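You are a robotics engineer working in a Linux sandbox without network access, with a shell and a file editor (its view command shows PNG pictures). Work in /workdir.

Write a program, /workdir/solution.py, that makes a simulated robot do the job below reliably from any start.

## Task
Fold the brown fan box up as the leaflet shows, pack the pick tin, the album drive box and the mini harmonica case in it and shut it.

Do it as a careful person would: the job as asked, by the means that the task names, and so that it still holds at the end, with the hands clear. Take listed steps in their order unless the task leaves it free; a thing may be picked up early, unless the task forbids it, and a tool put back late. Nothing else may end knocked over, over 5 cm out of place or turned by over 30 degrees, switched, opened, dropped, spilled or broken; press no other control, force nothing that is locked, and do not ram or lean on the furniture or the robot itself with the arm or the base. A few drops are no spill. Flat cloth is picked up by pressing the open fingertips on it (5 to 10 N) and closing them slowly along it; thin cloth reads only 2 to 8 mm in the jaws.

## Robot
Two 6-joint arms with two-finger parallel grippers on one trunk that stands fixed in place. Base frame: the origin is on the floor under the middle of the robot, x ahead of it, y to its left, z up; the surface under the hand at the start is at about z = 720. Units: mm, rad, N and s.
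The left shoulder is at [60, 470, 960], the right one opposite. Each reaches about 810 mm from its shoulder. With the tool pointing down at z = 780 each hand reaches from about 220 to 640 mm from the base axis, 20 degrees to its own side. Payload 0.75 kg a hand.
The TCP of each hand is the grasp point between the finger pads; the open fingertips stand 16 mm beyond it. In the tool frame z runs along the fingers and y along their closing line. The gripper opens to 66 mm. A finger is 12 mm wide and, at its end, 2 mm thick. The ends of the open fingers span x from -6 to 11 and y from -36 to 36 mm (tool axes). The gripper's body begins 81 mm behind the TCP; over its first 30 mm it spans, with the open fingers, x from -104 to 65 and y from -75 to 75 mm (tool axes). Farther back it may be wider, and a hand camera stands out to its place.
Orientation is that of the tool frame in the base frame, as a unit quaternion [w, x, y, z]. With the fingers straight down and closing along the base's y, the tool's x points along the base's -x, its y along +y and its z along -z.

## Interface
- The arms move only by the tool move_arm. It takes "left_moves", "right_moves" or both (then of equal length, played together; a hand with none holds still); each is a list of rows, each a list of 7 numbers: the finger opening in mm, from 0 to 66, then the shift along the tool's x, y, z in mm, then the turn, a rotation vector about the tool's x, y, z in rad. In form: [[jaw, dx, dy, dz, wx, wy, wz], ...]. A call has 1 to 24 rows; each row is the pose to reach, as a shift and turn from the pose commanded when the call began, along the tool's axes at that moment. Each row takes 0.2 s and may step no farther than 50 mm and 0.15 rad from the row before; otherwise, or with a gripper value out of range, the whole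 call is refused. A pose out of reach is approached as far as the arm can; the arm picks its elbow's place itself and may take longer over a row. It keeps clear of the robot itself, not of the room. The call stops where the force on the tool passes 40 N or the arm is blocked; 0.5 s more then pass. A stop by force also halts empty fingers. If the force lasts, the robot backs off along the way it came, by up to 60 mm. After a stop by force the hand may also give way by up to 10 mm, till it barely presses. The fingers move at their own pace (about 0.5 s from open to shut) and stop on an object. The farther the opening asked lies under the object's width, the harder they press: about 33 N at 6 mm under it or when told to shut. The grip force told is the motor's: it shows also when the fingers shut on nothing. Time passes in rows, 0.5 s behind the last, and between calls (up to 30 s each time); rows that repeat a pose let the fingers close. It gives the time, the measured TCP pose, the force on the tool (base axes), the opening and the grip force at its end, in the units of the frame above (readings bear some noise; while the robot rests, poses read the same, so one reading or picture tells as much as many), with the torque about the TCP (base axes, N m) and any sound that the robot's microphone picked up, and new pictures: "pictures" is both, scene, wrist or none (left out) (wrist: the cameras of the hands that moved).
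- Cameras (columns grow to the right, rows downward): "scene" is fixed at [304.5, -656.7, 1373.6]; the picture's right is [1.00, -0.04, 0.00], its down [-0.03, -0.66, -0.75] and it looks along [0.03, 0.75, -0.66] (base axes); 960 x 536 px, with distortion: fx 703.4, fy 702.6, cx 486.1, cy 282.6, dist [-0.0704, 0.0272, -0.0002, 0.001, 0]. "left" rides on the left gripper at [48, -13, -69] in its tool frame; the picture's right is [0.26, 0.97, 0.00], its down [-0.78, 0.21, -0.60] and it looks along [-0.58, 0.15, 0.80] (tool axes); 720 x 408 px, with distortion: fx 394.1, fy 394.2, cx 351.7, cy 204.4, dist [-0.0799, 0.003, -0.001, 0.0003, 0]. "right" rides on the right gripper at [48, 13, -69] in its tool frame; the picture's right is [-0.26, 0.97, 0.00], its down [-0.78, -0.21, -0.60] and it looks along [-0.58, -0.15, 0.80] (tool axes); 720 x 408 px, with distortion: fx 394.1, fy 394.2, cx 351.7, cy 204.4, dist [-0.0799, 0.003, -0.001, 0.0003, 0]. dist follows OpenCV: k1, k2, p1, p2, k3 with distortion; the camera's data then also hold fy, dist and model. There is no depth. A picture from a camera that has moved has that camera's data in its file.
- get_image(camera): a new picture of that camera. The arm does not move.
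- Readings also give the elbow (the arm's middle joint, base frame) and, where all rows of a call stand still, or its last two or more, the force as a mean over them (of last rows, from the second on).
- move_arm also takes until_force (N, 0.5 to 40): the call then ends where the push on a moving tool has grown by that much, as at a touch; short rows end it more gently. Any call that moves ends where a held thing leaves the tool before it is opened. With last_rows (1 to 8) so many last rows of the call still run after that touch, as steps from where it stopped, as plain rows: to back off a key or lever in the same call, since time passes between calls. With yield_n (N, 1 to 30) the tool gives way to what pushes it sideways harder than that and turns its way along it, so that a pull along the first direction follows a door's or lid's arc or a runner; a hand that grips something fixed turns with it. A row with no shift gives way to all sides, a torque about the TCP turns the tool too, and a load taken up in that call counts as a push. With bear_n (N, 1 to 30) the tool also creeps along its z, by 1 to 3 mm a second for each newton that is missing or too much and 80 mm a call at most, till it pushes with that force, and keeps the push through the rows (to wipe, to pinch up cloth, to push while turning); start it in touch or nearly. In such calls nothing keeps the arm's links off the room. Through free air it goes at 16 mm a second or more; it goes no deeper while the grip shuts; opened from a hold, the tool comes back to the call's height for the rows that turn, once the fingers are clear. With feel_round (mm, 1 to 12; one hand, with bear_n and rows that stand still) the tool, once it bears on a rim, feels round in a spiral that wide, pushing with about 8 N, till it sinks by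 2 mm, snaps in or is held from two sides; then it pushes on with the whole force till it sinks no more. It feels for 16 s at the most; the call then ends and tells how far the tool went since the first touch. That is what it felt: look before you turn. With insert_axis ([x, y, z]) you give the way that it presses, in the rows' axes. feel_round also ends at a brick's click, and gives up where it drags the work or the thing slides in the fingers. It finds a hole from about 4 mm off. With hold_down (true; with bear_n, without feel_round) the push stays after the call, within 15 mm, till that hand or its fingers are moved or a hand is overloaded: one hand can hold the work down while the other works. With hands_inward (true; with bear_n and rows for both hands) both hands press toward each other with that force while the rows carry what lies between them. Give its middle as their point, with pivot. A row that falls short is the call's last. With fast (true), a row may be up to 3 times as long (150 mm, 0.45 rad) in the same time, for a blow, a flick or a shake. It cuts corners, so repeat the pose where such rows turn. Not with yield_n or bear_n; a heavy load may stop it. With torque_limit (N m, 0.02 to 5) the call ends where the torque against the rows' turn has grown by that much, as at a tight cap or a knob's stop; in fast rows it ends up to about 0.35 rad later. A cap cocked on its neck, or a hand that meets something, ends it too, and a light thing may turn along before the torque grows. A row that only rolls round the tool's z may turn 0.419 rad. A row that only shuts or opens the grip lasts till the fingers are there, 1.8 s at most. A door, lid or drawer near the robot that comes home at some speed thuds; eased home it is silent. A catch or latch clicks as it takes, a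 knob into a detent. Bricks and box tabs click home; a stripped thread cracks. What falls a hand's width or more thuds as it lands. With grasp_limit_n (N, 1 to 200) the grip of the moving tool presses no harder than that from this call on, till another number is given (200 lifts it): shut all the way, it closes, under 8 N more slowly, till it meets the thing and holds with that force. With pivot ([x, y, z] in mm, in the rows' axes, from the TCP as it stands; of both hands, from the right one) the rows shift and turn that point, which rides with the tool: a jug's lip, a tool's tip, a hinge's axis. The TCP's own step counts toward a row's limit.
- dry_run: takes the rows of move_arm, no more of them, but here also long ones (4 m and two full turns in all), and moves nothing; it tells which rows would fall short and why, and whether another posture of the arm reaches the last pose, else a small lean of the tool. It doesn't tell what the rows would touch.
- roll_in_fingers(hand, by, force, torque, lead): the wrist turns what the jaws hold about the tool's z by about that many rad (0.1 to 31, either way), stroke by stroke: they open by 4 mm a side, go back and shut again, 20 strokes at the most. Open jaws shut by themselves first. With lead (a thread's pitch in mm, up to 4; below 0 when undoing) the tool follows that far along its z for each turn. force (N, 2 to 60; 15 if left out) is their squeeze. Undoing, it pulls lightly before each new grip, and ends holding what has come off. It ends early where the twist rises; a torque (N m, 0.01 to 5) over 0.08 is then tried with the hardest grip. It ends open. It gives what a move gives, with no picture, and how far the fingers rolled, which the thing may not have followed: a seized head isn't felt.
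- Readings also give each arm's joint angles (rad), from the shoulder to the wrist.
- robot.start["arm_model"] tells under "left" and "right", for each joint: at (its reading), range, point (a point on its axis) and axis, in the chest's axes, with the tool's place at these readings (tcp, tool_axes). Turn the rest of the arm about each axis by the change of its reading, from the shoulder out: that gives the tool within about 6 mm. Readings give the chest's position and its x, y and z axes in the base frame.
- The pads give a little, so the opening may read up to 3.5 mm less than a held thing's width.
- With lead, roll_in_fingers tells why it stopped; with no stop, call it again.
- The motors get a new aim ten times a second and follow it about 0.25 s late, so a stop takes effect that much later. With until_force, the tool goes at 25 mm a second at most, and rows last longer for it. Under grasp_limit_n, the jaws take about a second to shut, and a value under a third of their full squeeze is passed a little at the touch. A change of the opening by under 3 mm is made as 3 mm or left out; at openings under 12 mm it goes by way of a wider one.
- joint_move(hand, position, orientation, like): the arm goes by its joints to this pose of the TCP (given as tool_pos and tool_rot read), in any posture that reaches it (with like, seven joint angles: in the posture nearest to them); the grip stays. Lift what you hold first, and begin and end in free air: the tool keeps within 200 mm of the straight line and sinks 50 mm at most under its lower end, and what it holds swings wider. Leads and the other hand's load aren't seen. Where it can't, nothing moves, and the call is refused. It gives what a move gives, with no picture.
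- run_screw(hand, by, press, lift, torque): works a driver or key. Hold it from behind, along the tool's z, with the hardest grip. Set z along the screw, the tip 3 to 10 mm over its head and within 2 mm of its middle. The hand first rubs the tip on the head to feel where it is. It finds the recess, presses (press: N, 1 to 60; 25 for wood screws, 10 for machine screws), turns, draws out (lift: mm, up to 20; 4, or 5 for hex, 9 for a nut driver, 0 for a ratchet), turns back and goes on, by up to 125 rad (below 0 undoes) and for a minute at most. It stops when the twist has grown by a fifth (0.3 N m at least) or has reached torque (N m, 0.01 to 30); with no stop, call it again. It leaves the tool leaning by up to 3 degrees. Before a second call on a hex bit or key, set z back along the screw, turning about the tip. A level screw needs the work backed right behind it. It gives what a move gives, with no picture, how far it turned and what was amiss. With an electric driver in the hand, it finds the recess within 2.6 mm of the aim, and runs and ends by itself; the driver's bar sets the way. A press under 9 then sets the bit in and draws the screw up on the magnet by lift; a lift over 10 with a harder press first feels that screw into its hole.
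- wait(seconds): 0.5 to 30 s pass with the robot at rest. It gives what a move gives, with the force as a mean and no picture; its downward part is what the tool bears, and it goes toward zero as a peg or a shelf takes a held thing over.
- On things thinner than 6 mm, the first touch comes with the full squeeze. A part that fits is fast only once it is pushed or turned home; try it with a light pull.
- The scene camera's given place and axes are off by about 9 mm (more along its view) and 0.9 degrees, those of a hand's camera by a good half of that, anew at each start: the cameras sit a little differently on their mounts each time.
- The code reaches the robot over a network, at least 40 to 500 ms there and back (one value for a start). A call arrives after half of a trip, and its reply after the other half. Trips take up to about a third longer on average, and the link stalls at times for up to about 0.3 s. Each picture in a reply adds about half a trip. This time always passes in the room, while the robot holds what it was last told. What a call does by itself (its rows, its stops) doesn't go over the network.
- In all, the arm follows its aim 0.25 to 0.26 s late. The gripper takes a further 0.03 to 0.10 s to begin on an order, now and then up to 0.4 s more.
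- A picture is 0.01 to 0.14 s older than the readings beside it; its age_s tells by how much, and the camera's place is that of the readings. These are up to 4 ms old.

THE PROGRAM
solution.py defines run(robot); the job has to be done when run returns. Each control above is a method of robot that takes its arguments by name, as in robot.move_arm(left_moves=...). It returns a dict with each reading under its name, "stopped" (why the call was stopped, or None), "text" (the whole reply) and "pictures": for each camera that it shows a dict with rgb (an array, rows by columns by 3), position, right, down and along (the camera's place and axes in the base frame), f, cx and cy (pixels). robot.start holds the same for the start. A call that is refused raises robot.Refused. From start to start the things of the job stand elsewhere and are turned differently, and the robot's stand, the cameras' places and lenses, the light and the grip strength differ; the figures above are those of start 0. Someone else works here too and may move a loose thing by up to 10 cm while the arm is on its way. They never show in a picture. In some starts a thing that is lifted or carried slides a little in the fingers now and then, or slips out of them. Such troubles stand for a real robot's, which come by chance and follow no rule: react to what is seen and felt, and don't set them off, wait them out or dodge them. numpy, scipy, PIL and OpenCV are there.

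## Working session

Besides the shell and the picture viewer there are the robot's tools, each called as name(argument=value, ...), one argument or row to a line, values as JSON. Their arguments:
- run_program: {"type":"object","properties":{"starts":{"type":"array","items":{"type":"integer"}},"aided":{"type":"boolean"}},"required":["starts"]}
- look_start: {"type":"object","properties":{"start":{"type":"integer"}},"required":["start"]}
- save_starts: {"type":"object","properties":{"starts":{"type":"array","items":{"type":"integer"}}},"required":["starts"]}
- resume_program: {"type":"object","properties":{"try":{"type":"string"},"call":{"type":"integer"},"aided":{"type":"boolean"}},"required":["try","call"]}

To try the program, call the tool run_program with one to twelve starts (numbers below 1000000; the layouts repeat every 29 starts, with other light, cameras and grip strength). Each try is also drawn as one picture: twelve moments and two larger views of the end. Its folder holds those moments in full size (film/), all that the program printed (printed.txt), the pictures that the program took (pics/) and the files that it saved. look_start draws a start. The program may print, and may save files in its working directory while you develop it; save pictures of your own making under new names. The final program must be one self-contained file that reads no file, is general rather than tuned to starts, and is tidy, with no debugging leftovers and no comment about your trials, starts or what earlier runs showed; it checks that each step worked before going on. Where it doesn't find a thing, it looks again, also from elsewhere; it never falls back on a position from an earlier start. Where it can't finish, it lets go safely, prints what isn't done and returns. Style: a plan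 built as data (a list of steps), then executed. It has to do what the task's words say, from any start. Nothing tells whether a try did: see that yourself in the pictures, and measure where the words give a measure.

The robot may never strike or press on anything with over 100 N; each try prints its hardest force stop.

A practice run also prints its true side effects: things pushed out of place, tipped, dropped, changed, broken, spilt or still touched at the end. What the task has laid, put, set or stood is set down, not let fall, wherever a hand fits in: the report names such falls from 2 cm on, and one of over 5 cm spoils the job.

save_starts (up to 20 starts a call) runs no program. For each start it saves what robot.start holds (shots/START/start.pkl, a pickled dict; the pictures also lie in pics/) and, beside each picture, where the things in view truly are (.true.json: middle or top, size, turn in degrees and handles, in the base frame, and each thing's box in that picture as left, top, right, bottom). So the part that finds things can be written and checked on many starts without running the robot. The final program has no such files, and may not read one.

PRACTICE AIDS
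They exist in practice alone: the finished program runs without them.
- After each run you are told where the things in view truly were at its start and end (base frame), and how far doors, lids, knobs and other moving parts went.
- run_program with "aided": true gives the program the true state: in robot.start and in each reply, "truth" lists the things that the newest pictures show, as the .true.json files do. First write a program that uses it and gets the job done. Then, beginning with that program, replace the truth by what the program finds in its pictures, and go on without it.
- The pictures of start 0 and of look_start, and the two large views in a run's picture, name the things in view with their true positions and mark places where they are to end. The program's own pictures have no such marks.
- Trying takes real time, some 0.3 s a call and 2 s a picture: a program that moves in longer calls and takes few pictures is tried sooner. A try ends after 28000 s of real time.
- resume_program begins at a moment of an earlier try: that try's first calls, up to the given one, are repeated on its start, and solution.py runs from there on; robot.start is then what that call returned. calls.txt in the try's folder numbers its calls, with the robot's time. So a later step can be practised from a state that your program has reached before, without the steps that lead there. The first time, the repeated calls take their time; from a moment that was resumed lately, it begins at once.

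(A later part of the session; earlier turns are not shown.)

```bash
cd /workdir && sed -n 255,445p src/e_job.py
```

```text
                return boxes[-1], tips["left"][i], tips["right"][k]
        return None

    def place_blank(self):
        """Turn the blank, under two fingertips, till its lid points to the left."""
        wish = vec(NEAR_SIDE_X, self.flat_y + BLANK_MIDDLE[1])
        shift = (self.middle_for(self.known.x[2], wish) - apply(self.known.box(), BLANK_MIDDLE))[:2]
        if np.linalg.norm(shift) > 40:
            self.shove("left", BLANK_MIDDLE, shift)
            self.look("left", BLANK_MIDDLE[:2], 250)
        self.calibrate("right")
        for _ in range(10):
            yaw = wrapped(self.known.x[2])
            off = apply(self.known.box(), BLANK_MIDDLE) - self.middle_for(0, wish)
            if abs(yaw) < np.radians(3) and np.abs(off).max() < 7:
                return
            ways_round = [-yaw] + [np.sign(yaw) * 2 * np.pi - yaw] * int(abs(yaw) > 2.4)
            plans = (self.plan_stroke(np.clip(left, -most, most), wish - (nearer, 0))
                     for nearer in (0, 40) for left in ways_round for most in np.radians((70, 55, 40, 25)))
            plan = next(filter(None, plans), None)
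            if plan is None:
                raise Failed("the hands cannot turn the blank where it lies")
            self.park("right")
            self.slide(left=plan[1], right=plan[2])
            self.known.x[:3] = *plan[0][:2, 3], yaw_of(plan[0])
            self.known.loosen_box(10, 8)
            self.look("left", BLANK_MIDDLE[:2], 250, "both")
        raise Failed("the blank would not turn")

    # ---- folding

    def bring(self, x, y, locked=False):
        """Have the middle of the box's floor lie at a place; with no x, at any that is good to work at."""
        x = np.clip(self.known.x[0], WORK_X, NEAR_SIDE_X) if x is None else x
        for _ in range(4):
            shift = (x, y) - self.known.x[:2]
            if np.all(np.abs(shift) < (9, 9 if locked else 14)) and (abs(wrapped(self.known.x[2])) < 0.1 or not locked):
                return
            hand = "left" if self.known.x[1] > -20 else "right"
            if locked:
                self.carry(x, y)
            else:
                self.shove(hand, vec(0, 15, 0), shift)
            self.look(hand, (0, 20), 230)
        raise Failed("the box would not slide")

    def ready(self, hand, held_at, spot, camera=None):
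        """Have the other hand hold the card, and know where it lies under this one."""
        for _ in range(4):
            if OTHER[hand] in self.held and np.linalg.norm(self.local(OTHER[hand]) - (*held_at, 4)) < 14:
                return
            self.hold(OTHER[hand], held_at, camera)
            self.look(hand, spot)
        raise Failed("the box will not keep still")

    def check(self, hand, spot, crease, hoped, least, **stance):
        """Look at a crease that has just been worked."""
        self.known.expect(crease, hoped, 25)
        for distance in (170, 260):
            self.look(hand, spot, distance, **stance)
            if self.known.doubt(crease) < 12:
                break
        if self.known.angle(crease) < least:
            raise Failed(f"the {crease} stands at {self.known.angle(crease):.0f} degrees")

    def lift_edge(self, hand, crease, hinge, out, width, axes, spring, press=0.0):
        """Turn a flat panel up by pressing the outer finger's pad against its edge; once it stands off
        the table, get the finger lower behind it and fold it over. spring is the crease's resistance at the edge."""
        across, first = axes[:, 1] * np.sign(axes[:, 1] @ out), 46
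        corner = 5 * abs(axes[2, 0])
        inward = unit((self.known.box()[:3, 3] - shoulder(hand))[:2]) @ (self.known.box()[:3, :3] @ out)[:2]
        down = 4.5 + 2.5 * inward

        def at(x, z, push=(0, 0, 0), down=0.0, pace=5.0):
            return self.way(hinge + out * x + EZ * (z + corner) - across * 33, axes, 66, push, pace, down)

        def arc(angle, push, bend, below=0.0, radius=width, pace=8.0):
            spoke = out * cosd(angle) + EZ * sind(angle)
            ahead = EZ * cosd(angle) - out * sind(angle)
            return at(radius * cosd(angle), radius * sind(angle) - below, ahead * bend - spoke * push, pace=pace)

        self.fly(hand, at(width + 4, 0).tip)
        for _ in range(4 if self.known.angle(crease) < 9 else 0):
            self.work(hand, [at(width + 4, 7, pace=25), at(width + 4, 0, pace=3), at(width + 4, 0, down=down)])
            self.work(hand, [at(width, 0, -out * EDGE_PUSH * u, down) for u in (0.25, 0.5, 0.7, 0.7)])
            hinge = hinge + out * np.clip((self.local(hand) + across * 33 - hinge) @ out - width, -2, 4)
            self.work(hand, [at(width, 0, -out * EDGE_PUSH * u, down) for u in (0.85, 1, 1)] + [at(width, 0, -out * EDGE_PUSH, 1)]
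                      + [arc(a, EDGE_PUSH, min(spring, a / 16)) for a in (2.5, 5, 8, 11, 14, 18, 23, *range(28, first + 1, 6))])
            caught = (self.local(hand) + across * 33 - hinge) @ out > width * cosd(first) - 14
            self.work(hand, [arc(first, 0, 0), arc(first - 15, 0, 0, radius=width + 12, pace=15), at(width + 8, 12, pace=15)])
            if caught:
                break
        self.work(hand, [at(width + 8, 12, pace=25), at(width + 6, 2), *[at(width + 6, 2)] * 2])
        self.work(hand, [at(width - 2, 2, -out * 5 * u) for u in (0.4, 0.8, 1)]
                  + [arc(a, 5, min(spring, a / 16), 9) for a in (18, 24, 30, 36, 42, 48)]
                  + [arc(48 + 42 * u, 5 * (1 - u), spring, 9 + 3 * u) for u in np.arange(1, 7) / 6])
        if press:
            radius = width - 14
            self.work(hand, [arc(a, 0, spring * 1.2, -2, radius) for a in range(100, 141, 10)])
            for _ in range(8):
                spoke = self.local(hand) + across * 33 - hinge - EZ * (corner + 3)
                reached = np.degrees(np.arctan2(spoke[2], spoke @ out))
                radius += 0.5 * np.clip(width - 10 - np.hypot(spoke[2], spoke @ out), -6, 3)
                self.work(hand, [arc(np.clip(reached + 6, 140, 164), 0, press, -3, radius)] * 3)
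            self.work(hand, [arc(a, 0, 0, 0, width - 10 + (164 - a) * 0.25, 15) for a in range(144, 60, -20)])
        self.rise(hand)

    def lift_sideways(self, hand, crease, hinge, width, spring, press):
        s, e = np.sign(hinge[0]), -INWARD[hand]

        def axes(lean):
            return tool((7 * s + 2, lean * e), -EY * e)

        lean = self.slant(hand, hinge + EX * s * (width - 21), axes, 22)
        self.lift_edge(hand, crease, hinge, EX * s, width, axes(lean), spring, press)

    def fold_side(self, mark):
        s = int(mark + "1")
        hand = "left" if self.flat_y > 0 else "right"
        e = -INWARD[hand]
        self.bring(self.near_x(hand, self.flat_y, 110) if s < 0 else None, self.flat_y)
        self.ready(hand, (0, -35 * e), (0, 70 * e))
        self.lift_sideways(hand, "side" + mark, vec(86.5 * s, 12 * e, 0), 48, 3.3, 12)
        for end in ("front", "back"):
            self.known.expect(f"{end} ear{mark}", -40, 20)
        self.check(hand, (0, 70 * e), "side" + mark, 93, 86)

    def fold_ear(self, end, mark):
        """Sweep an ear round with the outer finger, whose touching face is kept upright."""
        hand = "left" if end == "back" else "right"
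        s, e, crease, upto = int(mark + "1"), -INWARD[hand], f"{end} ear{mark}", 150

        def at(x, y, z, jaw, lean=3, push=(0, 0), pace=10):
            R = tool((lean * s, slant * e), -EY * e)
            across = R[:, 1] * np.sign(R[0, 1] * s)
            return self.way(vec(x * s, y * e, z) - across * jaw / 2, R, jaw, (push[0] * s, push[1] * e, 0), pace)

        def swept(angle, radius=38.0, bend=1.0):
            ahead = -vec(cosd(angle), sind(angle))
            x, y = vec(88, 66) + radius * vec(-sind(angle), cosd(angle)) + (0, 5 * sind(angle))
            return at(x, y, 11, np.interp(angle, (60, 105), (44, 24)), np.interp(angle, (60, 105, 150), (3, -13, -17)), ahead * bend * 1.2)

        self.bring(self.near_x(hand, self.flat_y + 72 * e, 97) if s < 0 else WORK_X if end == "front" else None, self.flat_y)
        self.ready(hand, (0, -35 if end == "back" else 20), (0, 70 * e))
        slant = max(self.slant(hand, vec(x * s, y * e, z), lambda lean: tool((tilt * s, lean * e), -EY * e), 20)
                    for x, y, z, tilt in ((98, 72, 11, 3), (76, 44, 11, 3), (56, 34, 7, -17)))
        ways = [at(128, 72, 62, 60, pace=25), at(128, 72, 11, 60, pace=12), at(118, 92, 11, 56, push=(-0.8, 0.5)), at(104, 102, 11, 50, push=(-1, 0))]
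        if self.known.angle(crease) > 20:
            ways = [at(116, 100, 62, 20, pace=25), at(116, 100, 11, 20, pace=12)]
        self.fly(hand, ways[0].tip)
        self.work(hand, ways + [swept(angle) for angle in range(0, 61, 15)])
        self.work(hand, [swept(angle) for angle in range(75, upto + 1, 15)] + [swept(upto)] * 12)
        self.work(hand, [swept(angle, bend=0) for angle in range(upto - 20, 50, -20)])
        if end == "front":
            self.work(hand, [at(55, 92, 62, 44, pace=20), at(104, 44, 62, 56, pace=25), at(104, 44, 35, 56, pace=15),
                             at(86.5, 44, 35, 56, push=(-1.5, 0), pace=6), at(86.5, 44, 35, 56, push=(-1.5, 0))])
            self.work(hand, [at(100, 44, 35, 56)])
        self.rise(hand)
        self.known.expect("side" + mark, self.known.angle("side" + mark), 10)
        self.check(hand, (50 * s, 75 * e), crease, 85, 65)

    def across_front(self, y, z, lean, jaw, finger, push=(0, 0), pace=10.0, down=0.0):
        """A waypoint for the right hand closing across the front wall; (y, z) is the place of the outer
        (finger -1) or the inner (1) fingertip."""
        middle = vec(0, y, z) - finger * jaw / 2 * vec(0, cosd(lean), sind(lean))
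        return self.way(middle, tool((0, -lean), -EX), jaw, (0, *push), pace, down)

    def lip_front(self):
        """Bend the inner wall up off the table, by the outer finger's pad against its edge."""
        def at(y, z, push=(0, 0), pace=5.0, down=0.0):
            return self.across_front(y + off, z, 8, 66, -1, push, pace, down)

        def arc(angle):
            spoke, ahead = vec(-cosd(angle), sind(angle)), vec(sind(angle), cosd(angle))
            return at(*(vec(-122, 0) + 48 * spoke), ahead * min(4, angle / 9) - spoke * 9, 8)

        off = 0.0
        self.bring(WORK_X, self.flat_y)
        self.ready("right", (0, 20), (0, -70))
        self.fly("right", at(-175, 0).tip)
        self.work("right", [at(-175, 7, pace=25), at(-175, 0, pace=3), at(-175, 0, down=1.5)])
        self.work("right", [at(-170, 0, (push, 0), down=1.5) for push in (1.5, 3, 4.5, 4.5)])
        off = np.clip(self.local("right")[1] - 33 + 170, -2.5, 4)
        self.work("right", [at(-170, 0, (push, 0), down=1.5) for push in (6, 7.5, 9, 9)] + [at(-170, 0, (9, 0), down=1)]
                  + [arc(a) for a in (2.5, 5, 8, 11, 14, 18, 23, 28, 34, 40, 45, 50, 50, 50)])
        self.work("right", [at(-157, 35), at(-180, 34, pace=15)])

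    def raise_front(self):
        """Push the inner wall up, lift the front wall by the fold at its end, then get under it and stand it up."""
        def at(y, z, push=(0, 0), pace=10.0):
            return self.across_front(y, z, 28, 66, -1, push, pace)
```

```bash
cd /workdir && cat src/d_move.py
```

```text
# ------------------------------------------------------------------ motion

STIFFNESS = vec(43, 265, 227, 78, 37, 10.4) * 1000      # N mm per rad
FRICTION = vec(0.002, 0.015, 0.007, 0.002, 0.002, 0.002)  # rad by which a moving joint trails


def sag(q):
    """How far gravity pulls each joint off its command."""
    upper, fore = np.sin(q[1] + 0.196), np.sin(q[1] + q[2])
    return vec(0, 0.015 * upper + 0.0105 * fore, 0.0088 * fore, 0, 0, 0)


def quaternion(R):
    x, y, z, w = Rotation.from_matrix(R).as_quat()
    return [float(w), float(x), float(y), float(z)]


class Way:
    """A waypoint: the fingertips' pose, the opening, the force that they are to exert, the least force
    with which they are to press on the table besides, and mm per row on the way."""

    def __init__(self, tip, jaw=None, push=(0, 0, 0), pace=25.0, press=0.0):
        self.tip, self.jaw, self.push, self.pace = tip, jaw, np.r_[push, press].astype(float), pace


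class Arm:
    """One arm's commanded state."""

    def __init__(self, name, reply):
        self.name, self.jaw, self.push = name, 66.0, np.zeros(4)
        self.restart(reply)

    def restart(self, reply):
        """The robot now aims at the pose that it reads."""
        self.command = self.command_after_stop(reply)
        self.push = np.zeros(4)
        self.q = self.loaded = read_joints(reply, self.name)
        self.drag = np.zeros(6)
        self.trim = np.zeros(6)

    def command_after_stop(self, reply):
        """A stop makes the robot aim at the pose it had then; unless it leans on the table it has sagged since."""
        q = read_joints(reply, self.name)
        return chain(self.name, q - sag(q) * 0.6 * (self.push[3] < 5))[0]

    def find_command(self, reply):
        """Work out what the robot aims at from where the free arm has come to rest."""
        q = read_joints(reply, self.name)
        self.command = chain(self.name, q - sag(q) + FRICTION * self.drag)[0]

    def command_for(self, q, push):
        """The TCP command that brings the soft joints to q while they exert push."""
        T, axes, points = chain(self.name, q)
        loaded = q + np.cross(axes, apply(T, TIP) - points) @ (push[:3] - EZ * push[3]) / STIFFNESS
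        self.drag = np.clip(self.drag + (loaded - self.loaded) / 0.003, -1, 1)
        if push[3] > 0.5:
            self.drag[1:3] = 1, 0
        self.q, self.loaded, self.push = q, loaded, push
        self.q_command = loaded - sag(q) + FRICTION * self.drag + self.trim
        return chain(self.name, self.q_command)[0]


class Rig:
    """The robot, moved in true coordinates."""

    def __init__(self, robot):
        self.robot, self.reply = robot, robot.start
        self.known, self.clicks = Estimate(), 0
        self.arms = {hand: Arm(hand, robot.start) for hand in HANDS}

    def tip(self, hand):
        """Where the fingertips are."""
        return self.known.tip(hand, read_joints(self.reply, hand))

    def goal(self, hand):
        """Where the fingertips were told to be."""
        return self.known.tip(hand, self.arms[hand].q)

    def swing(self, hand, q):
        """Go by the joints, through free air."""
        arm = self.arms[hand]
        arm.trim = np.zeros(6)
        before = dict(vars(arm))
        arm.command = arm.command_for(q, np.zeros(4))
        try:
            self.reply = self.robot.joint_move(
                hand=hand, position=arm.command[:3, 3].tolist(), orientation=quaternion(arm.command[:3, :3]),
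                like=np.insert(q, 2, 0).tolist())
        except self.robot.Refused as refusal:
            vars(arm).update(before)
            raise Failed(f"the {hand} arm would not go: {refusal}") from None
        if self.reply["stopped"]:
            for each in self.arms.values():
                each.restart(self.reply)
            raise Failed(f"the {hand} arm was stopped: {self.reply['stopped']}")

    def steps(self, hand, ways):
        """Rows (joints, opening, push) along straight lines through the waypoints."""
        arm = self.arms[hand]
        at, q, jaw, push, rows = self.goal(hand), arm.q, arm.jaw, arm.push, []
        for way in ways:
            angle = np.linalg.norm(turn_of(at[:3, :3].T @ way.tip[:3, :3]))
            length = np.linalg.norm(way.tip[:3, 3] - at[:3, 3])
            count = int(max(length / way.pace, angle / min(0.13, way.pace * 0.015), 0.5) + 0.999)
            end_jaw = jaw if way.jaw is None else way.jaw
            for u in np.arange(1, count + 1) / count:
                q = self.known.joints(hand, between(at, way.tip, u))
                if q is None:
                    raise Failed(f"the {hand} hand cannot reach {np.round(way.tip[:3, 3])}")
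                rows.append((q, jaw + (end_jaw - jaw) * u, push + (way.push - push) * u))
            at, jaw, push = way.tip, end_jaw, way.push
        return rows

    def play(self, rows, pictures="none", kneading=False, **options):
        """Play rows (joints, opening, push) of one hand or both. While kneading, card may leave the grip."""
        count = max(len(r) for r in rows.values())
        queue = [{hand: (self.arms[hand].command_for(mine[i][0], mine[i][2]), mine[i][1]) if i < len(mine) else None
                  for hand, mine in rows.items()} for i in range(count)]
        while queue:
            queue = self.subdivided(queue)
            moves = {}
            for hand in rows:
                arm, back = self.arms[hand], inverse(self.arms[hand].command)
                part = [row[hand] for row in queue[:24]]
                moves[hand + "_moves"] = [[float(jaw), *(back @ T)[:3, 3].tolist(), *turn_of((back @ T)[:3, :3]).tolist()]
                                          for T, jaw in part]
                arm.command, arm.jaw = part[-1]
            self.reply = self.robot.move_arm(pictures=pictures if len(queue) <= 24 else "none", **moves, **options)
            self.clicks += str(self.reply.get("heard")).count("click")
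            trouble = self.reply["stopped"] or ("out of reach" if "out of reach" in self.reply["text"] else None)
            done = 24
            if trouble and kneading and "left the tool" in trouble:
                done = int(re.search(r"row (\d+)", trouble).group(1))
                queue += queue[-1:] * (done == len(queue))
                for hand, arm in self.arms.items():
                    arm.command = arm.command_after_stop(self.reply)
                    if hand not in rows:
                        arm.restart(self.reply)
            elif trouble:
                for arm in self.arms.values():
                    arm.restart(self.reply)
                raise Failed(f"the arm was stopped: {trouble}")
            queue = queue[done:]

    def subdivided(self, queue):
        """The rows of commands with more between them where a step would be too long."""
        last, out = {hand: (self.arms[hand].command, self.arms[hand].jaw) for hand in queue[0]}, []
        for row in queue:
            row = {hand: entry or last[hand] for hand, entry in row.items()}
            steps = [inverse(last[hand][0]) @ T for hand, (T, _) in row.items()]
            parts = 1 + int(max(max(np.linalg.norm(d[:3, 3]) / 48, np.linalg.norm(turn_of(d[:3, :3])) / 0.145) for d in steps))
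            out += [{hand: (between(last[hand][0], T, (k + 1) / parts), jaw) for hand, (T, jaw) in row.items()}
                    for k in range(parts)]
            last = row
        return out

    def move(self, pictures="none", **ways):
        self.play({hand: self.steps(hand, mine) for hand, mine in ways.items()}, pictures)
```

```bash
cd /workdir && cat src/c_vis.py
```

```text
# ------------------------------------------------------------------ vision

MOUNT = {"left": pose(turn([-0.5431, -0.4181, 1.2643]), [48.3, -12.9, -69.2]),
         "right": pose(turn([-0.4483, -0.5825, 1.7589]), [48.3, 12.9, -69.2])}


class Picture:
    """A picture with its lens, and the joint readings that go with it."""

    def __init__(self, reply, camera):
        data = reply["pictures"][camera]
        self.camera, self.rgb = camera, np.asarray(data["rgb"])
        self.focal = vec(data["f"], data.get("fy", data["f"]))
        self.centre = vec(data["cx"], data["cy"])
        self.dist = np.asarray(data.get("dist", np.zeros(5)), float)
        u, _, v = np.linalg.svd(np.c_[data["right"], data["down"], data["along"]])
        self.stated = pose(u @ v, data["position"])
        self.q = read_joints(reply, camera) if camera in HANDS else None
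        self.width = reply[camera + "_width"] if camera in HANDS else None
        self.smooth = balanced(cv2.GaussianBlur(self.rgb.astype(np.float32), (0, 0), 0.7))
        self.signs = is_card(self.smooth).astype(np.float32) - is_table(self.smooth)

    def project(self, points):
        """Pixels of points in the camera's frame; those far outside the view land outside the picture."""
        z = np.maximum(points[..., 2], 1e-3)
        x, y = np.clip(points[..., 0] / z, -1.5, 1.5), np.clip(points[..., 1] / z, -1.0, 1.0)
        k1, k2, p1, p2, k3 = self.dist
        r = x * x + y * y
        return np.stack([x * k + 2 * p1 * x * y + p2 * (r + 2 * x * x),
                         y * k + p1 * (r + 2 * y * y) + 2 * p2 * x * y], -1) * self.focal + self.centre

    def sample(self, uv, image=None):
        uv = uv.astype(np.float32)
        return cv2.remap(self.smooth if image is None else image, uv[..., 0], uv[..., 1], cv2.INTER_LINEAR,
                         borderMode=cv2.BORDER_CONSTANT, borderValue=(np.nan,) * 4)

    def covered(self, poses):
        """A mask of what the panels cover, given their poses in the camera's frame."""
        mask = np.zeros(self.signs.shape, np.float32)
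        for T, slab in zip(poses, SLABS):
            corners = apply(T, slab)
            uv = self.project(np.r_[corners, (corners + np.roll(corners, 2, 0)) / 2])
            cv2.fillConvexPoly(mask, cv2.convexHull(np.round(uv * 8).astype(np.int32)), 1.0, shift=3)
        return mask

    def silhouette(self, poses, wanted):
        """The wanted panels' edge samples on the box's silhouette: panels, points, pixels and outward normals."""
        R = poses[EDGE_PANEL, :3, :3]
        under, outward = placed(poses, EDGE_PANEL, EDGE_POINT), np.einsum("nij,nj->ni", R, EDGE_NORMAL)
        uv, n = self.normals(under, np.cross(outward, R[:, :, 2]), outward)
        over = self.project(under + R[:, :, 2] * CARD)
        top = (((over - uv) * n).sum(1) > 0)[:, None]
        uv = np.where(top, over, uv)
        free = (self.sample(uv[:, None] + n[:, None] * vec(2.5, 6)[:, None], self.covered(poses)) < 0.5).all(1)
        free &= wanted[EDGE_PANEL]
        return EDGE_PANEL[free], (EDGE_POINT + top * EZ * CARD)[free], uv[free], n[free]

    def dashes(self, lines, period):
        """How strongly the flutes show along the best of these lines, whose points are 1 mm apart."""
        red = np.nan_to_num(self.sample(self.project(lines))[..., 0])
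        wave = np.exp(2j * np.pi * np.arange(red.shape[1]) / period)
        level = cv2.blur(red, (round(period), 1))
        return (np.abs(((red - level) / np.maximum(level, 50)) @ wave) ** 2).max() / len(wave)

    def normals(self, points, along, outward):
        """Pixels of edge points and the edges' outward normals there; all given in the camera's frame."""
        uv = self.project(points)
        t = self.project(points + along * 0.5) - uv
        n = np.c_[t[:, 1], -t[:, 0]] / (np.linalg.norm(t, axis=1)[:, None] + 1e-9)
        return uv, n * np.sign(((self.project(points + outward * 0.5) - uv) * n).sum(1))[:, None]

    def find_edges(self, uv, n, span, score):
        """The best edge within span pixels along each normal. score rates the colour profiles:
        it is given a function that tells the colours so many pixels outside the candidate."""
        margin = 18
        s = np.arange(-2 * span - margin, 2 * span + margin + 1) * 0.5
        profile = self.sample(uv[:, None] + n[:, None] * s[None, :, None])
        index = np.arange(margin, len(s) - margin)
        strength, valid = score(lambda px: profile[:, index + int(2 * px)])
        strength = np.nan_to_num(strength)
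        rating = np.where(valid, strength, 0) * (1 - 0.3 * (s[index] / span) ** 2)
        best, rows = rating.argmax(1), np.arange(len(uv))
        found = (rating[rows, best] > 10) & (best > 0) & (best < len(index) - 1)
        best = np.clip(best, 1, len(index) - 2)
        a, b, c = (strength[rows, best + k] for k in (-1, 0, 1))
        fine = np.clip(0.5 * (a - c) / np.minimum(a - 2 * b + c, -1e-6), -1, 1)
        return found, uv + n * (s[index][best] + 0.5 * fine)[:, None]


def redness(rgb):
    return np.log((rgb[..., 0] + 4) / (rgb[..., 1] + 4))


def yellowness(rgb):
    return np.log((rgb[..., 1] + 4) / (rgb[..., 2] + 4))


def balanced(rgb):
    """A picture without its camera's colour cast, going by the green of the table."""
    green = rgb[(yellowness(rgb) - redness(rgb) > 0.18) & (redness(rgb) < -0.03) & (yellowness(rgb) > 0) & (rgb[..., 1] > 50)]
    if len(green) < 3000:
        return rgb
    table = np.median(green, 0)
    return rgb * np.exp(np.clip([-0.17 - redness(table), 0, yellowness(table) - 0.15], -0.12, 0.12)).astype(np.float32)


def is_card(rgb):
    return (redness(rgb) > 0.08) & (rgb[..., 0] > 50) & (np.abs(yellowness(rgb) - 0.3) < 0.2)


def is_table(rgb):
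    return (redness(rgb) < -0.08) & (rgb[..., 1] > 36) & (yellowness(rgb) > 0)


def is_yellow(rgb):
    return (rgb[..., 0] > 70) & (redness(rgb) > 0) & (yellowness(rgb) > 0.48)


def is_white(rgb, least):
    return (rgb.min(-1) > least) & (yellowness(rgb) < 0.17) & (np.abs(redness(rgb) - 0.02) < 0.1)


def is_blue(rgb):
    return (rgb[..., 2] > 55) & (yellowness(rgb) < -0.13) & (redness(rgb) < -0.06)


ITEMS = {"pick tin": (60, 42, 17), "album drive box": (75, 36, 18), "mini harmonica case": (80, 30, 21)}  # yellow, white, blue
Item = namedtuple("Item", "pose length width height")


def card_to_table(at):
    inside = np.any([is_card(at(-px)) for px in (2, 4, 6)], 0)
    outside = np.any([is_table(at(px)) for px in (2, 4, 6)], 0)
    return 100 * (redness(at(-1)) - redness(at(1))), inside & outside


def finger_to_card(at):
    return at(1)[..., 0] - at(-1)[..., 0], is_card(at(3)) & (at(-3)[..., 0] < 0.55 * at(3)[..., 0])


def robust_fit(residuals, x, information, centre, scale, steps=3):
    """Gauss-Newton steps on Cauchy-weighted residuals with a Gaussian prior. Gives x and its information."""
    delta = 1e-3 / np.sqrt(np.diag(information))
    r = residuals(x)
    J = np.array([(residuals(x + d * e) - r) / d for d, e in zip(delta, np.eye(len(x)))]).T
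    start, base = x, r
    for _ in range(steps * 3):
        r = base + J @ (x - start)
        w = 0.25 / (scale ** 2 + r ** 2)
        total = information + (J.T * w) @ J
        x = x - np.linalg.solve(total, J.T @ (w * r) + information @ (x - centre))
    return x, total


def finger_outline(width):
    """Points on the fingers' outlines near their tips, with the edges' directions and outward sides."""
    points, along, outward = [], [], []
    for s in (-1, 1):
        near, far = vec(10.5, s * width / 2, 16), vec(0.7, s * width / 2, 16)
        edges = [(far, near - far, EZ, np.linspace(0.15, 0.85, 12)),
                 (far, vec(-0.18, 0, -1), -EX, np.linspace(2, 26, 12)),
                 (near + (0, s * 1.45, 0), vec(0.23, s * 0.29, -1), vec(1, s, 0), np.linspace(3, 22, 10))]
        for origin, direction, side, steps in edges:
            points += [origin + direction * u for u in steps]
            along += [unit(direction)] * len(steps)
            outward += [side] * len(steps)
    return np.array(points), np.array(along), np.array(outward)


def fit_fingers(pictures):
    """The pose of a hand's camera in the frame of its fingertips, from pictures of the fingers over card."""
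    hand = pictures[0].camera
    x, information = np.zeros(6), np.diag(1 / vec(0.012, 0.012, 0.012, 5, 5, 5) ** 2)

    def to_camera(x):
        return inverse(MOUNT[hand] @ nudge(x))

    for span in (70, 50, 30, 16, 8, 4, 3):
        T, seen = to_camera(x), []
        for picture in pictures:
            points, along, outward = finger_outline(picture.width)
            uv, n = picture.normals(apply(T, points), along @ T[:3, :3].T, outward @ T[:3, :3].T)
            found, edge = picture.find_edges(uv, n, span, finger_to_card)
            seen.append((points[found], edge[found], n[found]))
        points, edge, n = (np.concatenate(part) for part in zip(*seen))
        if len(points) < 40:
            return None

        def residuals(x):
            return ((pictures[0].project(apply(to_camera(x), points)) - edge) * n).sum(1)

        x, _ = robust_fit(residuals, x, information, 0, span / 5)
    if np.median(np.abs(residuals(x))) > 1.2:
        return None
    return pose(p=-TIP) @ MOUNT[hand] @ nudge(x)


class Estimate:
    """What is known of the box's place and folds, the arms' joint offsets and the cameras' mounts, with its spread."""
    BOX, SCENE, FOLDS, SIZE = slice(0, 3), slice(3, 9), slice(45, 59), 59
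    ARM = {"left": slice(9, 27), "right": slice(27, 45)}
    ARM_SPREAD = [0.02, 0.025, 0.025, 0.05, 0.04, 0.04] + [0.004] * 3 + [2.5] * 3 + [0.02] * 3 + [5] * 3

    def __init__(self):
        self.x = np.zeros(self.SIZE)
        self.spread = np.diag(np.r_[40, 40, 0.2, [0.012] * 3, [7] * 3, self.ARM_SPREAD * 2, [0.05] * 14] ** 2)
        self.camera_at_tip = {hand: pose(p=-TIP) @ MOUNT[hand] for hand in HANDS}
        self.locked = set()

    def box(self, x=None):
        x = self.x if x is None else x
        return pose(rot_z(x[2]), [x[0], x[1], TABLE])

    def loosen_box(self, shift, degrees):
        """The box may have moved by so much, and what is folded may have given a little."""
        self.spread[self.BOX, self.BOX] += np.diag(vec(shift, shift, np.radians(degrees)) ** 2)
        for crease in CREASES:
            if abs(self.angle(crease)) > 1 and crease not in self.locked:
                self.expect(crease, self.angle(crease), max(self.doubt(crease), 2.5))

    def lock(self, angles):
        """These creases are now held at these angles by other panels."""
        for crease, angle in angles.items():
            self.expect(crease, angle, 0.7)
            self.locked.add(crease)

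    def expect(self, crease, angle, doubt):
        """A crease should now have that angle, give or take doubt."""
        k = self.FOLDS.start + CREASES.index(crease)
        self.spread[k], self.spread[:, k] = 0, 0
        self.x[k], self.spread[k, k] = angle, doubt ** 2

    def angle(self, crease):
        return self.x[self.FOLDS.start + CREASES.index(crease)]

    def doubt(self, crease):
        return np.sqrt(np.diag(self.spread)[self.FOLDS.start + CREASES.index(crease)])

    def sure(self, panel):
        return panel == "floor" or self.doubt(panel) < 6 and self.sure(PANELS[panel][0])

    def arm_terms(self, hand, x=None):
        a = (self.x if x is None else x)[self.ARM[hand]]
        middle = vec(380, 0, TABLE)
        return a[:6], pose(p=middle) @ nudge(a[6:12]) @ pose(p=-middle), MOUNT[hand] @ nudge(a[12:])

    def hand_camera(self, hand, q, x=None):
        offsets, base, mount = self.arm_terms(hand, x)
        return base @ chain(hand, q + offsets)[0] @ mount

    def camera(self, picture, x=None):
        if picture.camera in HANDS:
            return self.hand_camera(picture.camera, picture.q, x)
        return picture.stated @ nudge((self.x if x is None else x)[self.SCENE])

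    def tip(self, hand, q):
        return self.hand_camera(hand, q) @ inverse(self.camera_at_tip[hand])

    def joints(self, hand, tip, reach=REACH):
        offsets, base, mount = self.arm_terms(hand)
        q = joints_for(hand, inverse(base) @ tip @ self.camera_at_tip[hand] @ inverse(mount), reach)
        return None if q is None or np.any(np.abs(q - offsets)[3:] > 3.02) else q - offsets

    def search(self, pictures, reach, swing):
        """The place (x, y, yaw) at which the box covers most card and least table,
        within reach (mm) and swing (degrees) of where it is thought to be."""
        points = placed(panel_poses(self.x[self.FOLDS]), FACE_PANEL, FACE_POINT)
        views = [(picture, inverse(self.camera(picture))) for picture in pictures]

        def best(middle, reach, step, yaw):
            line = np.arange(-reach, reach + 1, step)
            grid = np.array([(middle[0] + a, middle[1] + b, TABLE) for a in line for b in line])
            world = grid[:, None] + points @ rot_z(yaw).T
            score = sum(np.nan_to_num(picture.sample(picture.project(apply(T, world)), picture.signs)).mean(1)
                        for picture, T in views)
            score -= 1e-4 * np.linalg.norm(grid[:, :2] - self.x[:2], axis=1) + 0.01 * abs(yaw - self.x[2])
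            return score.max(), *grid[score.argmax(), :2], yaw

        coarse = sorted(best(self.x, reach, 15, self.x[2] + np.radians(a)) for a in np.arange(-swing, swing + 1, 10))
        return vec(*max(best(found[1:], 20, 4, found[3] + np.radians(a))
                        for found in coarse[-1 - swing // 40:] for a in np.arange(-7.5, 8, 2.5))[1:])

    def fit(self, picture, place):
        """Fit the edges of the panels that are not in doubt, starting with the box at place. Gives the box's
        pose in the camera's frame and takes the fit in; or None where the picture does not bear it out."""
        wobble = vec(0.006, 0.006, 0.004, 0.8, 0.8, 0.8) * (1 if picture.camera in HANDS else 0.1)
        centre = np.r_[self.x, np.zeros(6)]
        information = np.diag(np.r_[np.zeros(self.SIZE), 1 / wobble ** 2])
        information[:self.SIZE, :self.SIZE] = np.linalg.inv(self.spread)
        sure = np.array([self.sure(panel) for panel in PANELS])

        def view(x):
            return inverse(self.camera(picture, x) @ nudge(x[self.SIZE:])) @ self.box(x)

        def residuals(x):
            moved = placed(view(x) @ panel_poses(x[self.FOLDS]), panels[found], points[found])
            return ((picture.project(moved) - edge[found]) * n[found]).sum(1)

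        x = np.r_[place, centre[3:]]
        for span in (24, 16, 10, 6, 4, 3):
            panels, points, uv, n = picture.silhouette(view(x) @ panel_poses(x[self.FOLDS]), sure)
            found, edge = picture.find_edges(uv, n, span, card_to_table) if len(uv) else ([], None)
            if np.sum(found) < 15:
                return None
            x, total = robust_fit(residuals, x, information, centre, span / 5)
        inside, outside = picture.sample(uv[None] + n * vec(-5, 5)[:, None, None], picture.signs)
        agree, against = (np.abs(residuals(x)) < 1.5).sum(), ((inside < -0.5) | (outside > 0.5)).sum()
        surprise = (x - centre) @ information @ (x - centre)
        self.note = f"{picture.camera[0]}{agree}/{against}/{surprise:.0f}"
        if agree < 35 or against > 0.35 * agree or surprise > 60:
            return None
        self.x, self.spread = x[:self.SIZE], np.linalg.inv(total)[:self.SIZE, :self.SIZE]
        return view(x)

    def measure(self, picture, view, crease):
        """Try a crease at all angles: its panels should cover card, not table, and show flutes at their edge."""
        k, folds = CREASES.index(crease), self.x[self.FOLDS].copy()
        angles, rating = np.arange(-70.0 * ("ear" in crease), 140, 1.5), []
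        pixel, period = (view[2, 3] / picture.focal[0]) ** 2, FLUTES.get(crease[:-1])
        for folds[k] in angles:
            poses = view @ panel_poses(folds)
            flutes = picture.dashes(apply(poses[k + 1], fluted_edge(crease)), period) if period else 0
            rating.append(np.vdot(picture.covered(poses), picture.signs - 0.05) * pixel / 60 + 4 * flutes)
        rating = np.array(rating) - 2 * np.log1p(((angles - self.angle(crease)) / self.doubt(crease)) ** 2 / 3)
        best, weights = angles[rating.argmax()], np.exp(rating - rating.max())
        doubt = np.sqrt(np.average((angles - best) ** 2, weights=weights) + 4)
        if doubt < min(12, self.doubt(crease)):
            self.expect(crease, best, doubt)

    def see(self, picture, reach=30, swing=0):
        """Take in a picture if it shows the box about where it is thought to be."""
        view = self.fit(picture, self.search([picture], reach, swing))
        for crease in CREASES:
            if view is not None and picture.camera in HANDS and self.doubt(crease) >= 6:
                self.measure(picture, view, crease)
        return view is not None

    def find(self, pictures, reach, swing):
        """Search for a box that may be anywhere nearby."""
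        before = self.x.copy(), self.spread.copy()
        self.x[self.BOX] = self.search(pictures, reach, swing)
        self.loosen_box(25, 8)
        if any([self.see(picture, 45, 10) for picture in pictures]):
            return True
        self.x, self.spread = before
        return False

    def top_view(self, picture, xs, ys, height=0.0, image=None):
        """A picture's colours, or an image made from it, on a level grid; rows go with x."""
        grid = np.stack(np.broadcast_arrays(xs[:, None], ys[None], TABLE + height), -1)
        return picture.sample(picture.project(apply(inverse(self.camera(picture)), grid)), image)

    def room(self, pictures):
        """The free table round the flat blank: least y, greatest y and greatest x."""
        xs, ys = np.arange(210, 680, 3.0), np.arange(-450, 660, 3.0)
        free = np.any([is_table(self.top_view(picture, xs, ys)) for picture in pictures], 0).astype(np.uint8)
        for slab in SLABS:
            corners = (apply(self.box(), slab)[:, 1::-1] - (ys[0], xs[0])) / 3
            cv2.fillConvexPoly(free, cv2.convexHull(np.round(corners).astype(np.int32)), 1)
        taken = cv2.morphologyEx(1 - free, cv2.MORPH_OPEN, np.ones((11, 11), np.uint8)) > 0
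        lane, middle = taken[(xs > 250) & (xs < 480)].any(0), apply(self.box(), BLANK_MIDDLE)[1]
        low, high = ys[lane & (ys < middle)].max(initial=ys[0]), ys[lane & (ys > middle)].min(initial=ys[-1])
        ahead = taken[:, (ys > low + 80) & (ys < high - 80)].any(1)
        return low, high, xs[ahead & (xs > 500)].min(initial=xs[-1])

    def footprints(self, picture, white):
        """The rectangles (corners x, y) on which bright or coloured things stand, each with the share that every
        item's colour has of it. A footprint is what an outline covers at the height of both its foot and its top."""
        camera, rgb = self.camera(picture)[:3, 3], picture.smooth
        xs, ys = camera[0] + np.arange(-280.0, 280), camera[1] + np.arange(-280.0, 280)
        layers = np.dstack([is_yellow(rgb), is_white(rgb, white), is_blue(rgb)]).astype(np.float32)
        solid = cv2.morphologyEx(cv2.morphologyEx(layers.max(2), cv2.MORPH_OPEN, np.ones((2, 2))), cv2.MORPH_CLOSE, np.ones((7, 7)))
        foot, top = (self.top_view(picture, xs, ys, z, solid) > 0.5 for z in (8, 22))
        colours = np.nan_to_num(self.top_view(picture, xs, ys, 22, layers))
        for outline in cv2.findContours((foot & top).astype(np.uint8), cv2.RETR_EXTERNAL, cv2.CHAIN_APPROX_SIMPLE)[0]:
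            if 700 < cv2.contourArea(cv2.convexHull(outline)) < 4500:
                corners = cv2.boxPoints(cv2.minAreaRect(outline))
                inside = cv2.fillPoly(np.zeros(top.shape, np.uint8), [np.round(corners).astype(np.int32)], 1) > 0
                yield corners[:, ::-1] + (xs[0], ys[0]), colours[inside].mean(0)

    def find_items(self, picture):
        """The items that lie in full view, flat or on their sides."""
        found = []
        for white in (90, 135, 190):
            for corners, shares in self.footprints(picture, white):
                short, long = sorted((corners[1] - corners[0], corners[2] - corners[1]), key=np.linalg.norm)
                T = pose(rot_z(np.arctan2(long[1], long[0]) % np.pi), (*corners.mean(0), TABLE + 4))
                for share, (name, (length, *across)) in zip(shares, ITEMS.items()):
                    for (width, height), rarity in ((across, 0), (across[::-1], 1)):
                        misfit = abs(np.linalg.norm(long) + 1 - length) / 5 + abs(np.linalg.norm(short) + 1 - width) / 3
                        if misfit < 3.2 and share > 0.04 and share + 0.4 * shares[1] > 0.25:
                            found.append((misfit + rarity - 3 * share, name, Item(T, length, width, height)))
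        items = {}
        for _, name, item in sorted(found, key=lambda each: each[0]):
            if name not in items and all(np.linalg.norm((item.pose - other.pose)[:3, 3]) > 15 for other in items.values()):
                items[name] = item
        return items
```

```bash
cd /workdir && cat dev/mk.py dev/k3.py dev/dbg.py dev/r3.py dev/lb.py dev/v1.py dev/mont.py dev/core.py dev/kept.py
```

```text
#!/usr/bin/env python3
# mk.py experiment.py [calNN.pkl | RUN step [as_step]]
import os,sys,glob,pickle,zlib,base64,py_compile
a=sys.argv[1:]; st={}
if len(a)==2: st={'cal':pickle.load(open('/workdir/dev/'+a[1],'rb'))}
elif len(a)>2:
    d=glob.glob(f'/workdir/runs/{a[1]}*')[0]; st=pickle.loads(pickle.load(open(d+'/states.pkl','rb'))[a[2]])
    if len(a)>3: st['step']=a[3]
    print('resume',d.split('/')[-1],'call',st['n'])
s=''.join(open(f).read() for f in sorted(glob.glob('/workdir/src/[a-z]_*.py')))+open('/workdir/dev/dbg.py').read()
s+="UPTO=%r; VERBOSE=%r\n"%(os.environ.get('UPTO'),bool(os.environ.get('V')))
s+="STATE='%s'\n"%base64.b64encode(zlib.compress(pickle.dumps(st))).decode()+open('/workdir/dev/'+a[0]).read()
open('/workdir/solution.py','w').write(s); py_compile.compile('/workdir/solution.py',doraise=True)

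SH=dict(zip([p[0] for p in PLAN],'survey place s- s+ be- be+ fe- fe+ front roll lock w+ w- flap back tin album harm shut clear'.split()))
def mk(p):
    def f(g):
        for k in range(3):
            try:
                p[1](g,*p[2:])
                if p[1] is Job.survey: print('room',g.low,g.high,g.ahead)
                return
            except Failed as e:
                print('!! FAILED',SH[p[0]],e); g.recover()
        raise SystemExit
    return SH[p[0]],f
def run(robot): dev(robot,[mk(p) for p in PLAN[:UPTO and list(SH.values()).index(UPTO)+1]])


import pickle,base64,zlib,traceback
np.set_printoptions(precision=1,suppress=True,linewidth=200)
NAMES={'right side':'side+','left side':'side-','front wall':'front','wall top':'top','inner wall':'inner','back wall':'back','lid':'lid','lid flap':'flap','right lid wing':'wing+','left lid wing':'wing-','right front ear':'front ear+','left front ear':'front ear-','right back ear':'back ear+','left back ear':'back ear-'}
SHORT={n:n.replace('front ear','fe').replace('back ear','be').replace('side','s').replace('wing','w') for n in NAMES.values()}
def truth(r):
    T={}
    for x in r.get('truth') or []: T.setdefault(x['name'].replace('brown fan box ',''),x)
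    return T
def angles(r): return {NAMES[k]:v['now'] for k,v in truth(r).items() if k in NAMES}
def true_box(r):
    T=truth(r); a=[];b=[]
    for k,p,key in (('brown fan box',(0,0),'centre'),('right side',(86.5,0),'pivot'),('left side',(-86.5,0),'pivot'),('front wall',(0,-69),'pivot'),('back wall',(0,69),'pivot')):
        if k in T: a.append(p); b.append(T[k][key][:2])
    if len(a)<2: return None
    a=np.array(a)@[1,1j]; b=np.array(b)@[1,1j]; w=np.sum((b-b.mean())*np.conj(a-a.mean())); w/=abs(w); c=b.mean()-w*a.mean()
    return pose(rot_z(np.angle(w)),[c.real,c.imag,TABLE])
class Tap:
    """Counts calls, prints what truly happened, keeps a log."""
    def __init__(s,robot,n=0): s.r=robot; s.start=robot.start; s.Refused=robot.Refused; s.n=n; s.job=None; s.log=[]; s.seen={}; s.quiet=False
    def __getattr__(s,name):
        def f(**k):
            r=getattr(s.r,name)(**k)
            if name=='dry_run': return r
            s.n+=1; g=s.job; hs=[h for h in HANDS if h+'_moves' in k or k.get('hand')==h]
            s.log.append(dict(n=s.n,name=name,hs=hs,r={a:b for a,b in r.items() if a!='pictures'},arms={h:dict(a.__dict__) for h,a in g.arms.items()},known=(g.known.x.copy(),g.known.camera_at_tip)))
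            an=angles(r); ch=' '.join(f'{SHORT[n]}={v:.0f}' for n,v in an.items() if abs(v-s.seen.get(n,0))>1.2); s.seen.update({n:v for n,v in an.items() if abs(v-s.seen.get(n,0))>1.2})
            B=inverse(g.known.box()); out=''
            for h in hs:
                if h in getattr(g,'held',{}) and len(hs)>1: continue
                a=B@g.known.tip(h,read_joints(r,h)); b=B@g.goal(h); out+=f" {h[0]} {a[:3,3].round().astype(int)} e{(a-b)[:3,3].round().astype(int)} F{np.round(B[:3,:3]@r[h+'_ft_force']).astype(int)} w{r[h+'_width']:.0f}"
            TB=true_box(r); d=''
            if TB is not None:
                D=B@TB; t=truth(r).get('brown fan box',{}).get('tilt',0)
                if np.abs(D[:2,3]).max()>9 or abs(yaw_of(D))>0.03 or t: d=f' box{D[:2,3].round().astype(int)} {np.degrees(yaw_of(D)):.0f}'+(f' tilt {t}' if t else '')
            for n,v in truth(r).items():
                if n in ITEMS or n=='merchandise tray':
                    c=vec(*v['centre']); o=s.seen.setdefault('@'+n,c)
                    if np.abs(c-o).max()>2.5: s.seen['@'+n]=c; ch+=f" {n[:3]}->{(apply(inverse(TB),c) if TB is not None else c).round().astype(int)} y{v['yaw']:.0f}"+(f" t{v['tilt']}" if v['tilt'] else '')
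            extra=[l for l in r.get('text','').split('\n') if any(w in l for w in('sound','hear','click','short','clear of','thud'))]
            if (name=='move_arm' and not s.quiet) or ch or extra or r.get('stopped'): print(f'{s.n}{out} | {ch}{d}',*extra,r.get('stopped') or '')
            return r
        return f
def dev(robot,plan,cls=None):
    """plan: list of (name, function(job))."""
    st=pickle.loads(zlib.decompress(base64.b64decode(STATE)))
    tap=Tap(robot,st.get('n',0)); g=(cls or Job)(tap); tap.job=g; first=0
    if 'cal' in st:
        g.known.x,g.known.spread,g.known.camera_at_tip=st['cal']; tap.G=g.known.box()@inverse(true_box(robot.start))
    elif 'known' in st:
        g.known.__dict__.update(st['known']); g.__dict__.update(st['job']); tap.G=st['G']; tap.seen=st['seen']
        for h in HANDS: g.arms[h].__dict__.update(st['arms'][h])
        first=[p[0] for p in plan].index(st['step'])
    else: tap.G=np.eye(4)
    states={}; spy(g); tap.quiet=True
    import sys,io; out=sys.stdout; sys.stdout=buf=io.StringIO()
    def snap(name): states[name]=pickle.dumps(dict(n=tap.n,step=name,known=g.known.__dict__,arms={h:a.__dict__ for h,a in g.arms.items()},G=tap.G,seen=tap.seen,job={k:v for k,v in g.__dict__.items() if k not in('robot','reply','known','arms','last_seen')}))
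    try:
        for name,f in plan[first:]:
            snap(name); print('==',name,'@',tap.n); f(g)
        snap('end'); print('== end @',tap.n)
    except SystemExit: print('!! gave up')
    except Exception: print('!!',traceback.format_exc()[-500:].replace('\n','\n!! '))
    print(*[f'{SHORT[n]}={v:.0f}' for n,v in tap.seen.items() if n in SHORT])
    sys.stdout=out; open('full.txt','w').write(buf.getvalue()); L=buf.getvalue().split('\n')
    print('\n'.join([l[:170] for l in L if VERBOSE or l.startswith(('!!','room','== end')) or 'Error' in l or 'stopped' in l or 'thud' in l]+L[-2:-1]*(not VERBOSE)))
    pickle.dump(states,open('states.pkl','wb')); pickle.dump(KEPT,open('kept.pkl','wb')); pickle.dump(tap.log,open('log.pkl','wb'))
KEPT=[]; VERBOSE=False
def spy(g):
    """Print how each picture fits."""
    if hasattr(Estimate,"spied"): return
    see=Estimate.see; Estimate.spied=True
    def f(K,p,*a):
        KEPT.append(dict(locked=set(K.locked),x=K.x.copy(),spread=K.spread.copy(),tips=dict(K.camera_at_tip),pic={k:v for k,v in vars(p).items() if k not in('smooth','signs')},truth=g.reply.get('truth'),n=g.robot.n))
        K.note=p.camera[0]+'-'; ok=see(K,p,*a); TB=true_box(g.reply); d=''
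        if ok and TB is not None:
            D=inverse(TB)@K.box(); d=f' off{D[:2,3]} {np.degrees(yaw_of(D)):.1f}'
        if ok:
            an=angles(g.reply); d+=''.join(f' {SHORT[n]}={K.angle(n):.0f}±{K.doubt(n):.0f}({an[n]:.0f})' for n in an if abs(K.angle(n)-an[n])>max(3.5,K.doubt(n)*0.6))
        print('   see',K.note,'' if ok else 'NO',d); return ok
    Estimate.see=f
def cheat(g,picture=False):
    if picture or true_box(g.reply) is None: g.reply=g.robot.get_image(camera='scene')
    B=g.robot.G@true_box(g.reply); g.known.x[:3]=B[0,3],B[1,3],yaw_of(B)
    if picture: print('   box',B[:2,3],round(np.degrees(yaw_of(B)),1))
def ls(self, hand, crease, hinge, width, spring, press):
    s, e = np.sign(hinge[0]), -INWARD[hand]
    axes=tool((TILT*s, 22 * e), -EY * e); out=EX*s
    across = axes[:, 1] * np.sign(axes[:, 1] @ out); corner = 5 * abs(axes[2, 0]); down=2.75
    def at(x, z, push=(0, 0, 0), down=0.0, pace=5.0):
        return self.way(hinge + out * x + EZ * (z + corner) - across * 33, axes, 66, push, pace, down)
    def arc(angle, push, bend, below=0.0, radius=width, pace=8.0):
        spoke = out * cosd(angle) + EZ * sind(angle); ahead = EZ * cosd(angle) - out * sind(angle)
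        return at(radius * cosd(angle), radius * sind(angle) - below, ahead * bend - spoke * push, pace=pace)
    self.robot.quiet=False
    self.fly(hand, at(width + 4, 0).tip)
    self.work(hand, [at(width + 4, 7, pace=25), at(width + 4, 0, pace=3), at(width + 4, 0, down=down)],'wrist')
    self.work(hand, [at(width, 0, -out * EDGE_PUSH * u, down) for u in (0.25, 0.5, 0.7, 0.7)],'wrist')
    self.work(hand, [at(width, 0, -out * EDGE_PUSH * u, down) for u in (0.85, 1, 1)],'wrist')
    self.work(hand, [at(width, 0, -out * EDGE_PUSH, 1)],'wrist')
    self.work(hand, [arc(2.5, EDGE_PUSH, 0.15)],'wrist')
    self.work(hand, [arc(5, EDGE_PUSH, 0.3)],'wrist')
    raise SystemExit
Job.lift_sideways=ls; TILT=5
def run(robot): dev(robot,[('s-',lambda g:g.fold_side('-'))])
from core import *
run=sys.argv[1]; a=int(sys.argv[2]); b=int(sys.argv[3]) if len(sys.argv)>3 else 9999; seen={}
for l in pickle.load(open(glob.glob(f'/workdir/runs/{run}*/log.pkl')[0],'rb')):
    r=l['r']; an=angles(r); ch=' '.join(f'{SHORT[n]}={v:.0f}' for n,v in an.items() if abs(v-seen.get(n,0))>1.2); seen.update(an)
    if not a<=l['n']<=b: continue
    K=Estimate(); K.x,K.camera_at_tip=l['known']; s=f"{l['n']} {l['name'][:4]}"; B=inverse(K.box())
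    for h in l['hs'][:int(sys.argv[4]) if len(sys.argv)>4 else 1]:
        p=(B@K.tip(h,read_joints(r,h)))[:3,3]; g=(B@K.tip(h,l['arms'][h]['q']))[:3,3]
        R=(B@K.tip(h,read_joints(r,h)))[:3,:3]; s+=f" tilt{np.degrees(np.arcsin(R[2,1])):.1f}"
        s+=f" | {h[0]} {p.round(1)} e{(p-g).round().astype(int)} F{np.round(B[:3,:3]@r[h+'_ft_force']).astype(int)} w{r[h+'_width']:.0f}"
    print(s,ch,(r.get('stopped') or '')[:40])
from kept import *
ims=[]; done=set()
for n,p,K,r in load(sys.argv[1]):
    key=f'{n}{p.camera[0]}'
    if key not in sys.argv[2:] or key in done: continue
    done.add(key); K.note=''; ok=K.see(p); print(key,ok,K.note); ims.append(cv2.resize(draw(p,K),(720,408)))
ims+=ims[:1]*(len(ims)%2)
cv2.imwrite('/tmp/m.png',np.vstack([np.hstack(ims[i:i+2]) for i in range(0,len(ims),2)]))
import sys,cv2,numpy as np,glob
def mont(files,out,cols=2,w=720):
    ims=[]
    for f in files:
        im=cv2.imread(f); im=cv2.resize(im,(w,int(w*408/720)),interpolation=cv2.INTER_AREA if im.shape[1]>w else cv2.INTER_CUBIC)
        cv2.putText(im,f.split('/')[-1][:-4],(5,18),0,0.55,(0,255,255),2); ims.append(im)
    while len(ims)%cols: ims.append(ims[0]*0)
    cv2.imwrite(out,np.vstack([np.hstack(ims[i:i+cols]) for i in range(0,len(ims),cols)]))
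if __name__=='__main__':
    mont(sys.argv[3:],'/tmp/m.png',int(sys.argv[1]),int(sys.argv[2]))
import glob,pickle,sys,time,json
exec(''.join(open(f).read() for f in sorted(glob.glob('/workdir/src/[a-z]_*.py'))))
exec(open('/workdir/dev/dbg.py').read())
np.set_printoptions(precision=2,suppress=True,linewidth=200)
from core import *
def load(run):
    out=[]
    for k in pickle.load(open(glob.glob(f'/workdir/runs/{run}*/kept.pkl')[0],'rb')):
        p=Picture.__new__(Picture); vars(p).update(k['pic'])
        p.smooth=balanced(cv2.GaussianBlur(p.rgb.astype(np.float32),(0,0),0.7)); p.signs=is_card(p.smooth).astype(np.float32)-is_table(p.smooth)
        K=Estimate(); K.x,K.spread,K.camera_at_tip=k['x'].copy(),k['spread'].copy(),k['tips']; K.locked=k.get('locked',set())
        out.append((k['n'],p,K,{'truth':k['truth']}))
    return out
def draw(p,K,out=None):
    im=np.ascontiguousarray(p.rgb[...,::-1]).copy()
    P=inverse(K.camera(p))@K.box()@panel_poses(K.x[K.FOLDS])
    uv=p.project(placed(P,EDGE_PANEL,EDGE_POINT+EZ*1.1))
    for u,v in uv: cv2.circle(im,(int(u*8),int(v*8)),6,(0,0,255),-1,cv2.LINE_AA,3)
    if out: cv2.imwrite(out,im)
    return im
```

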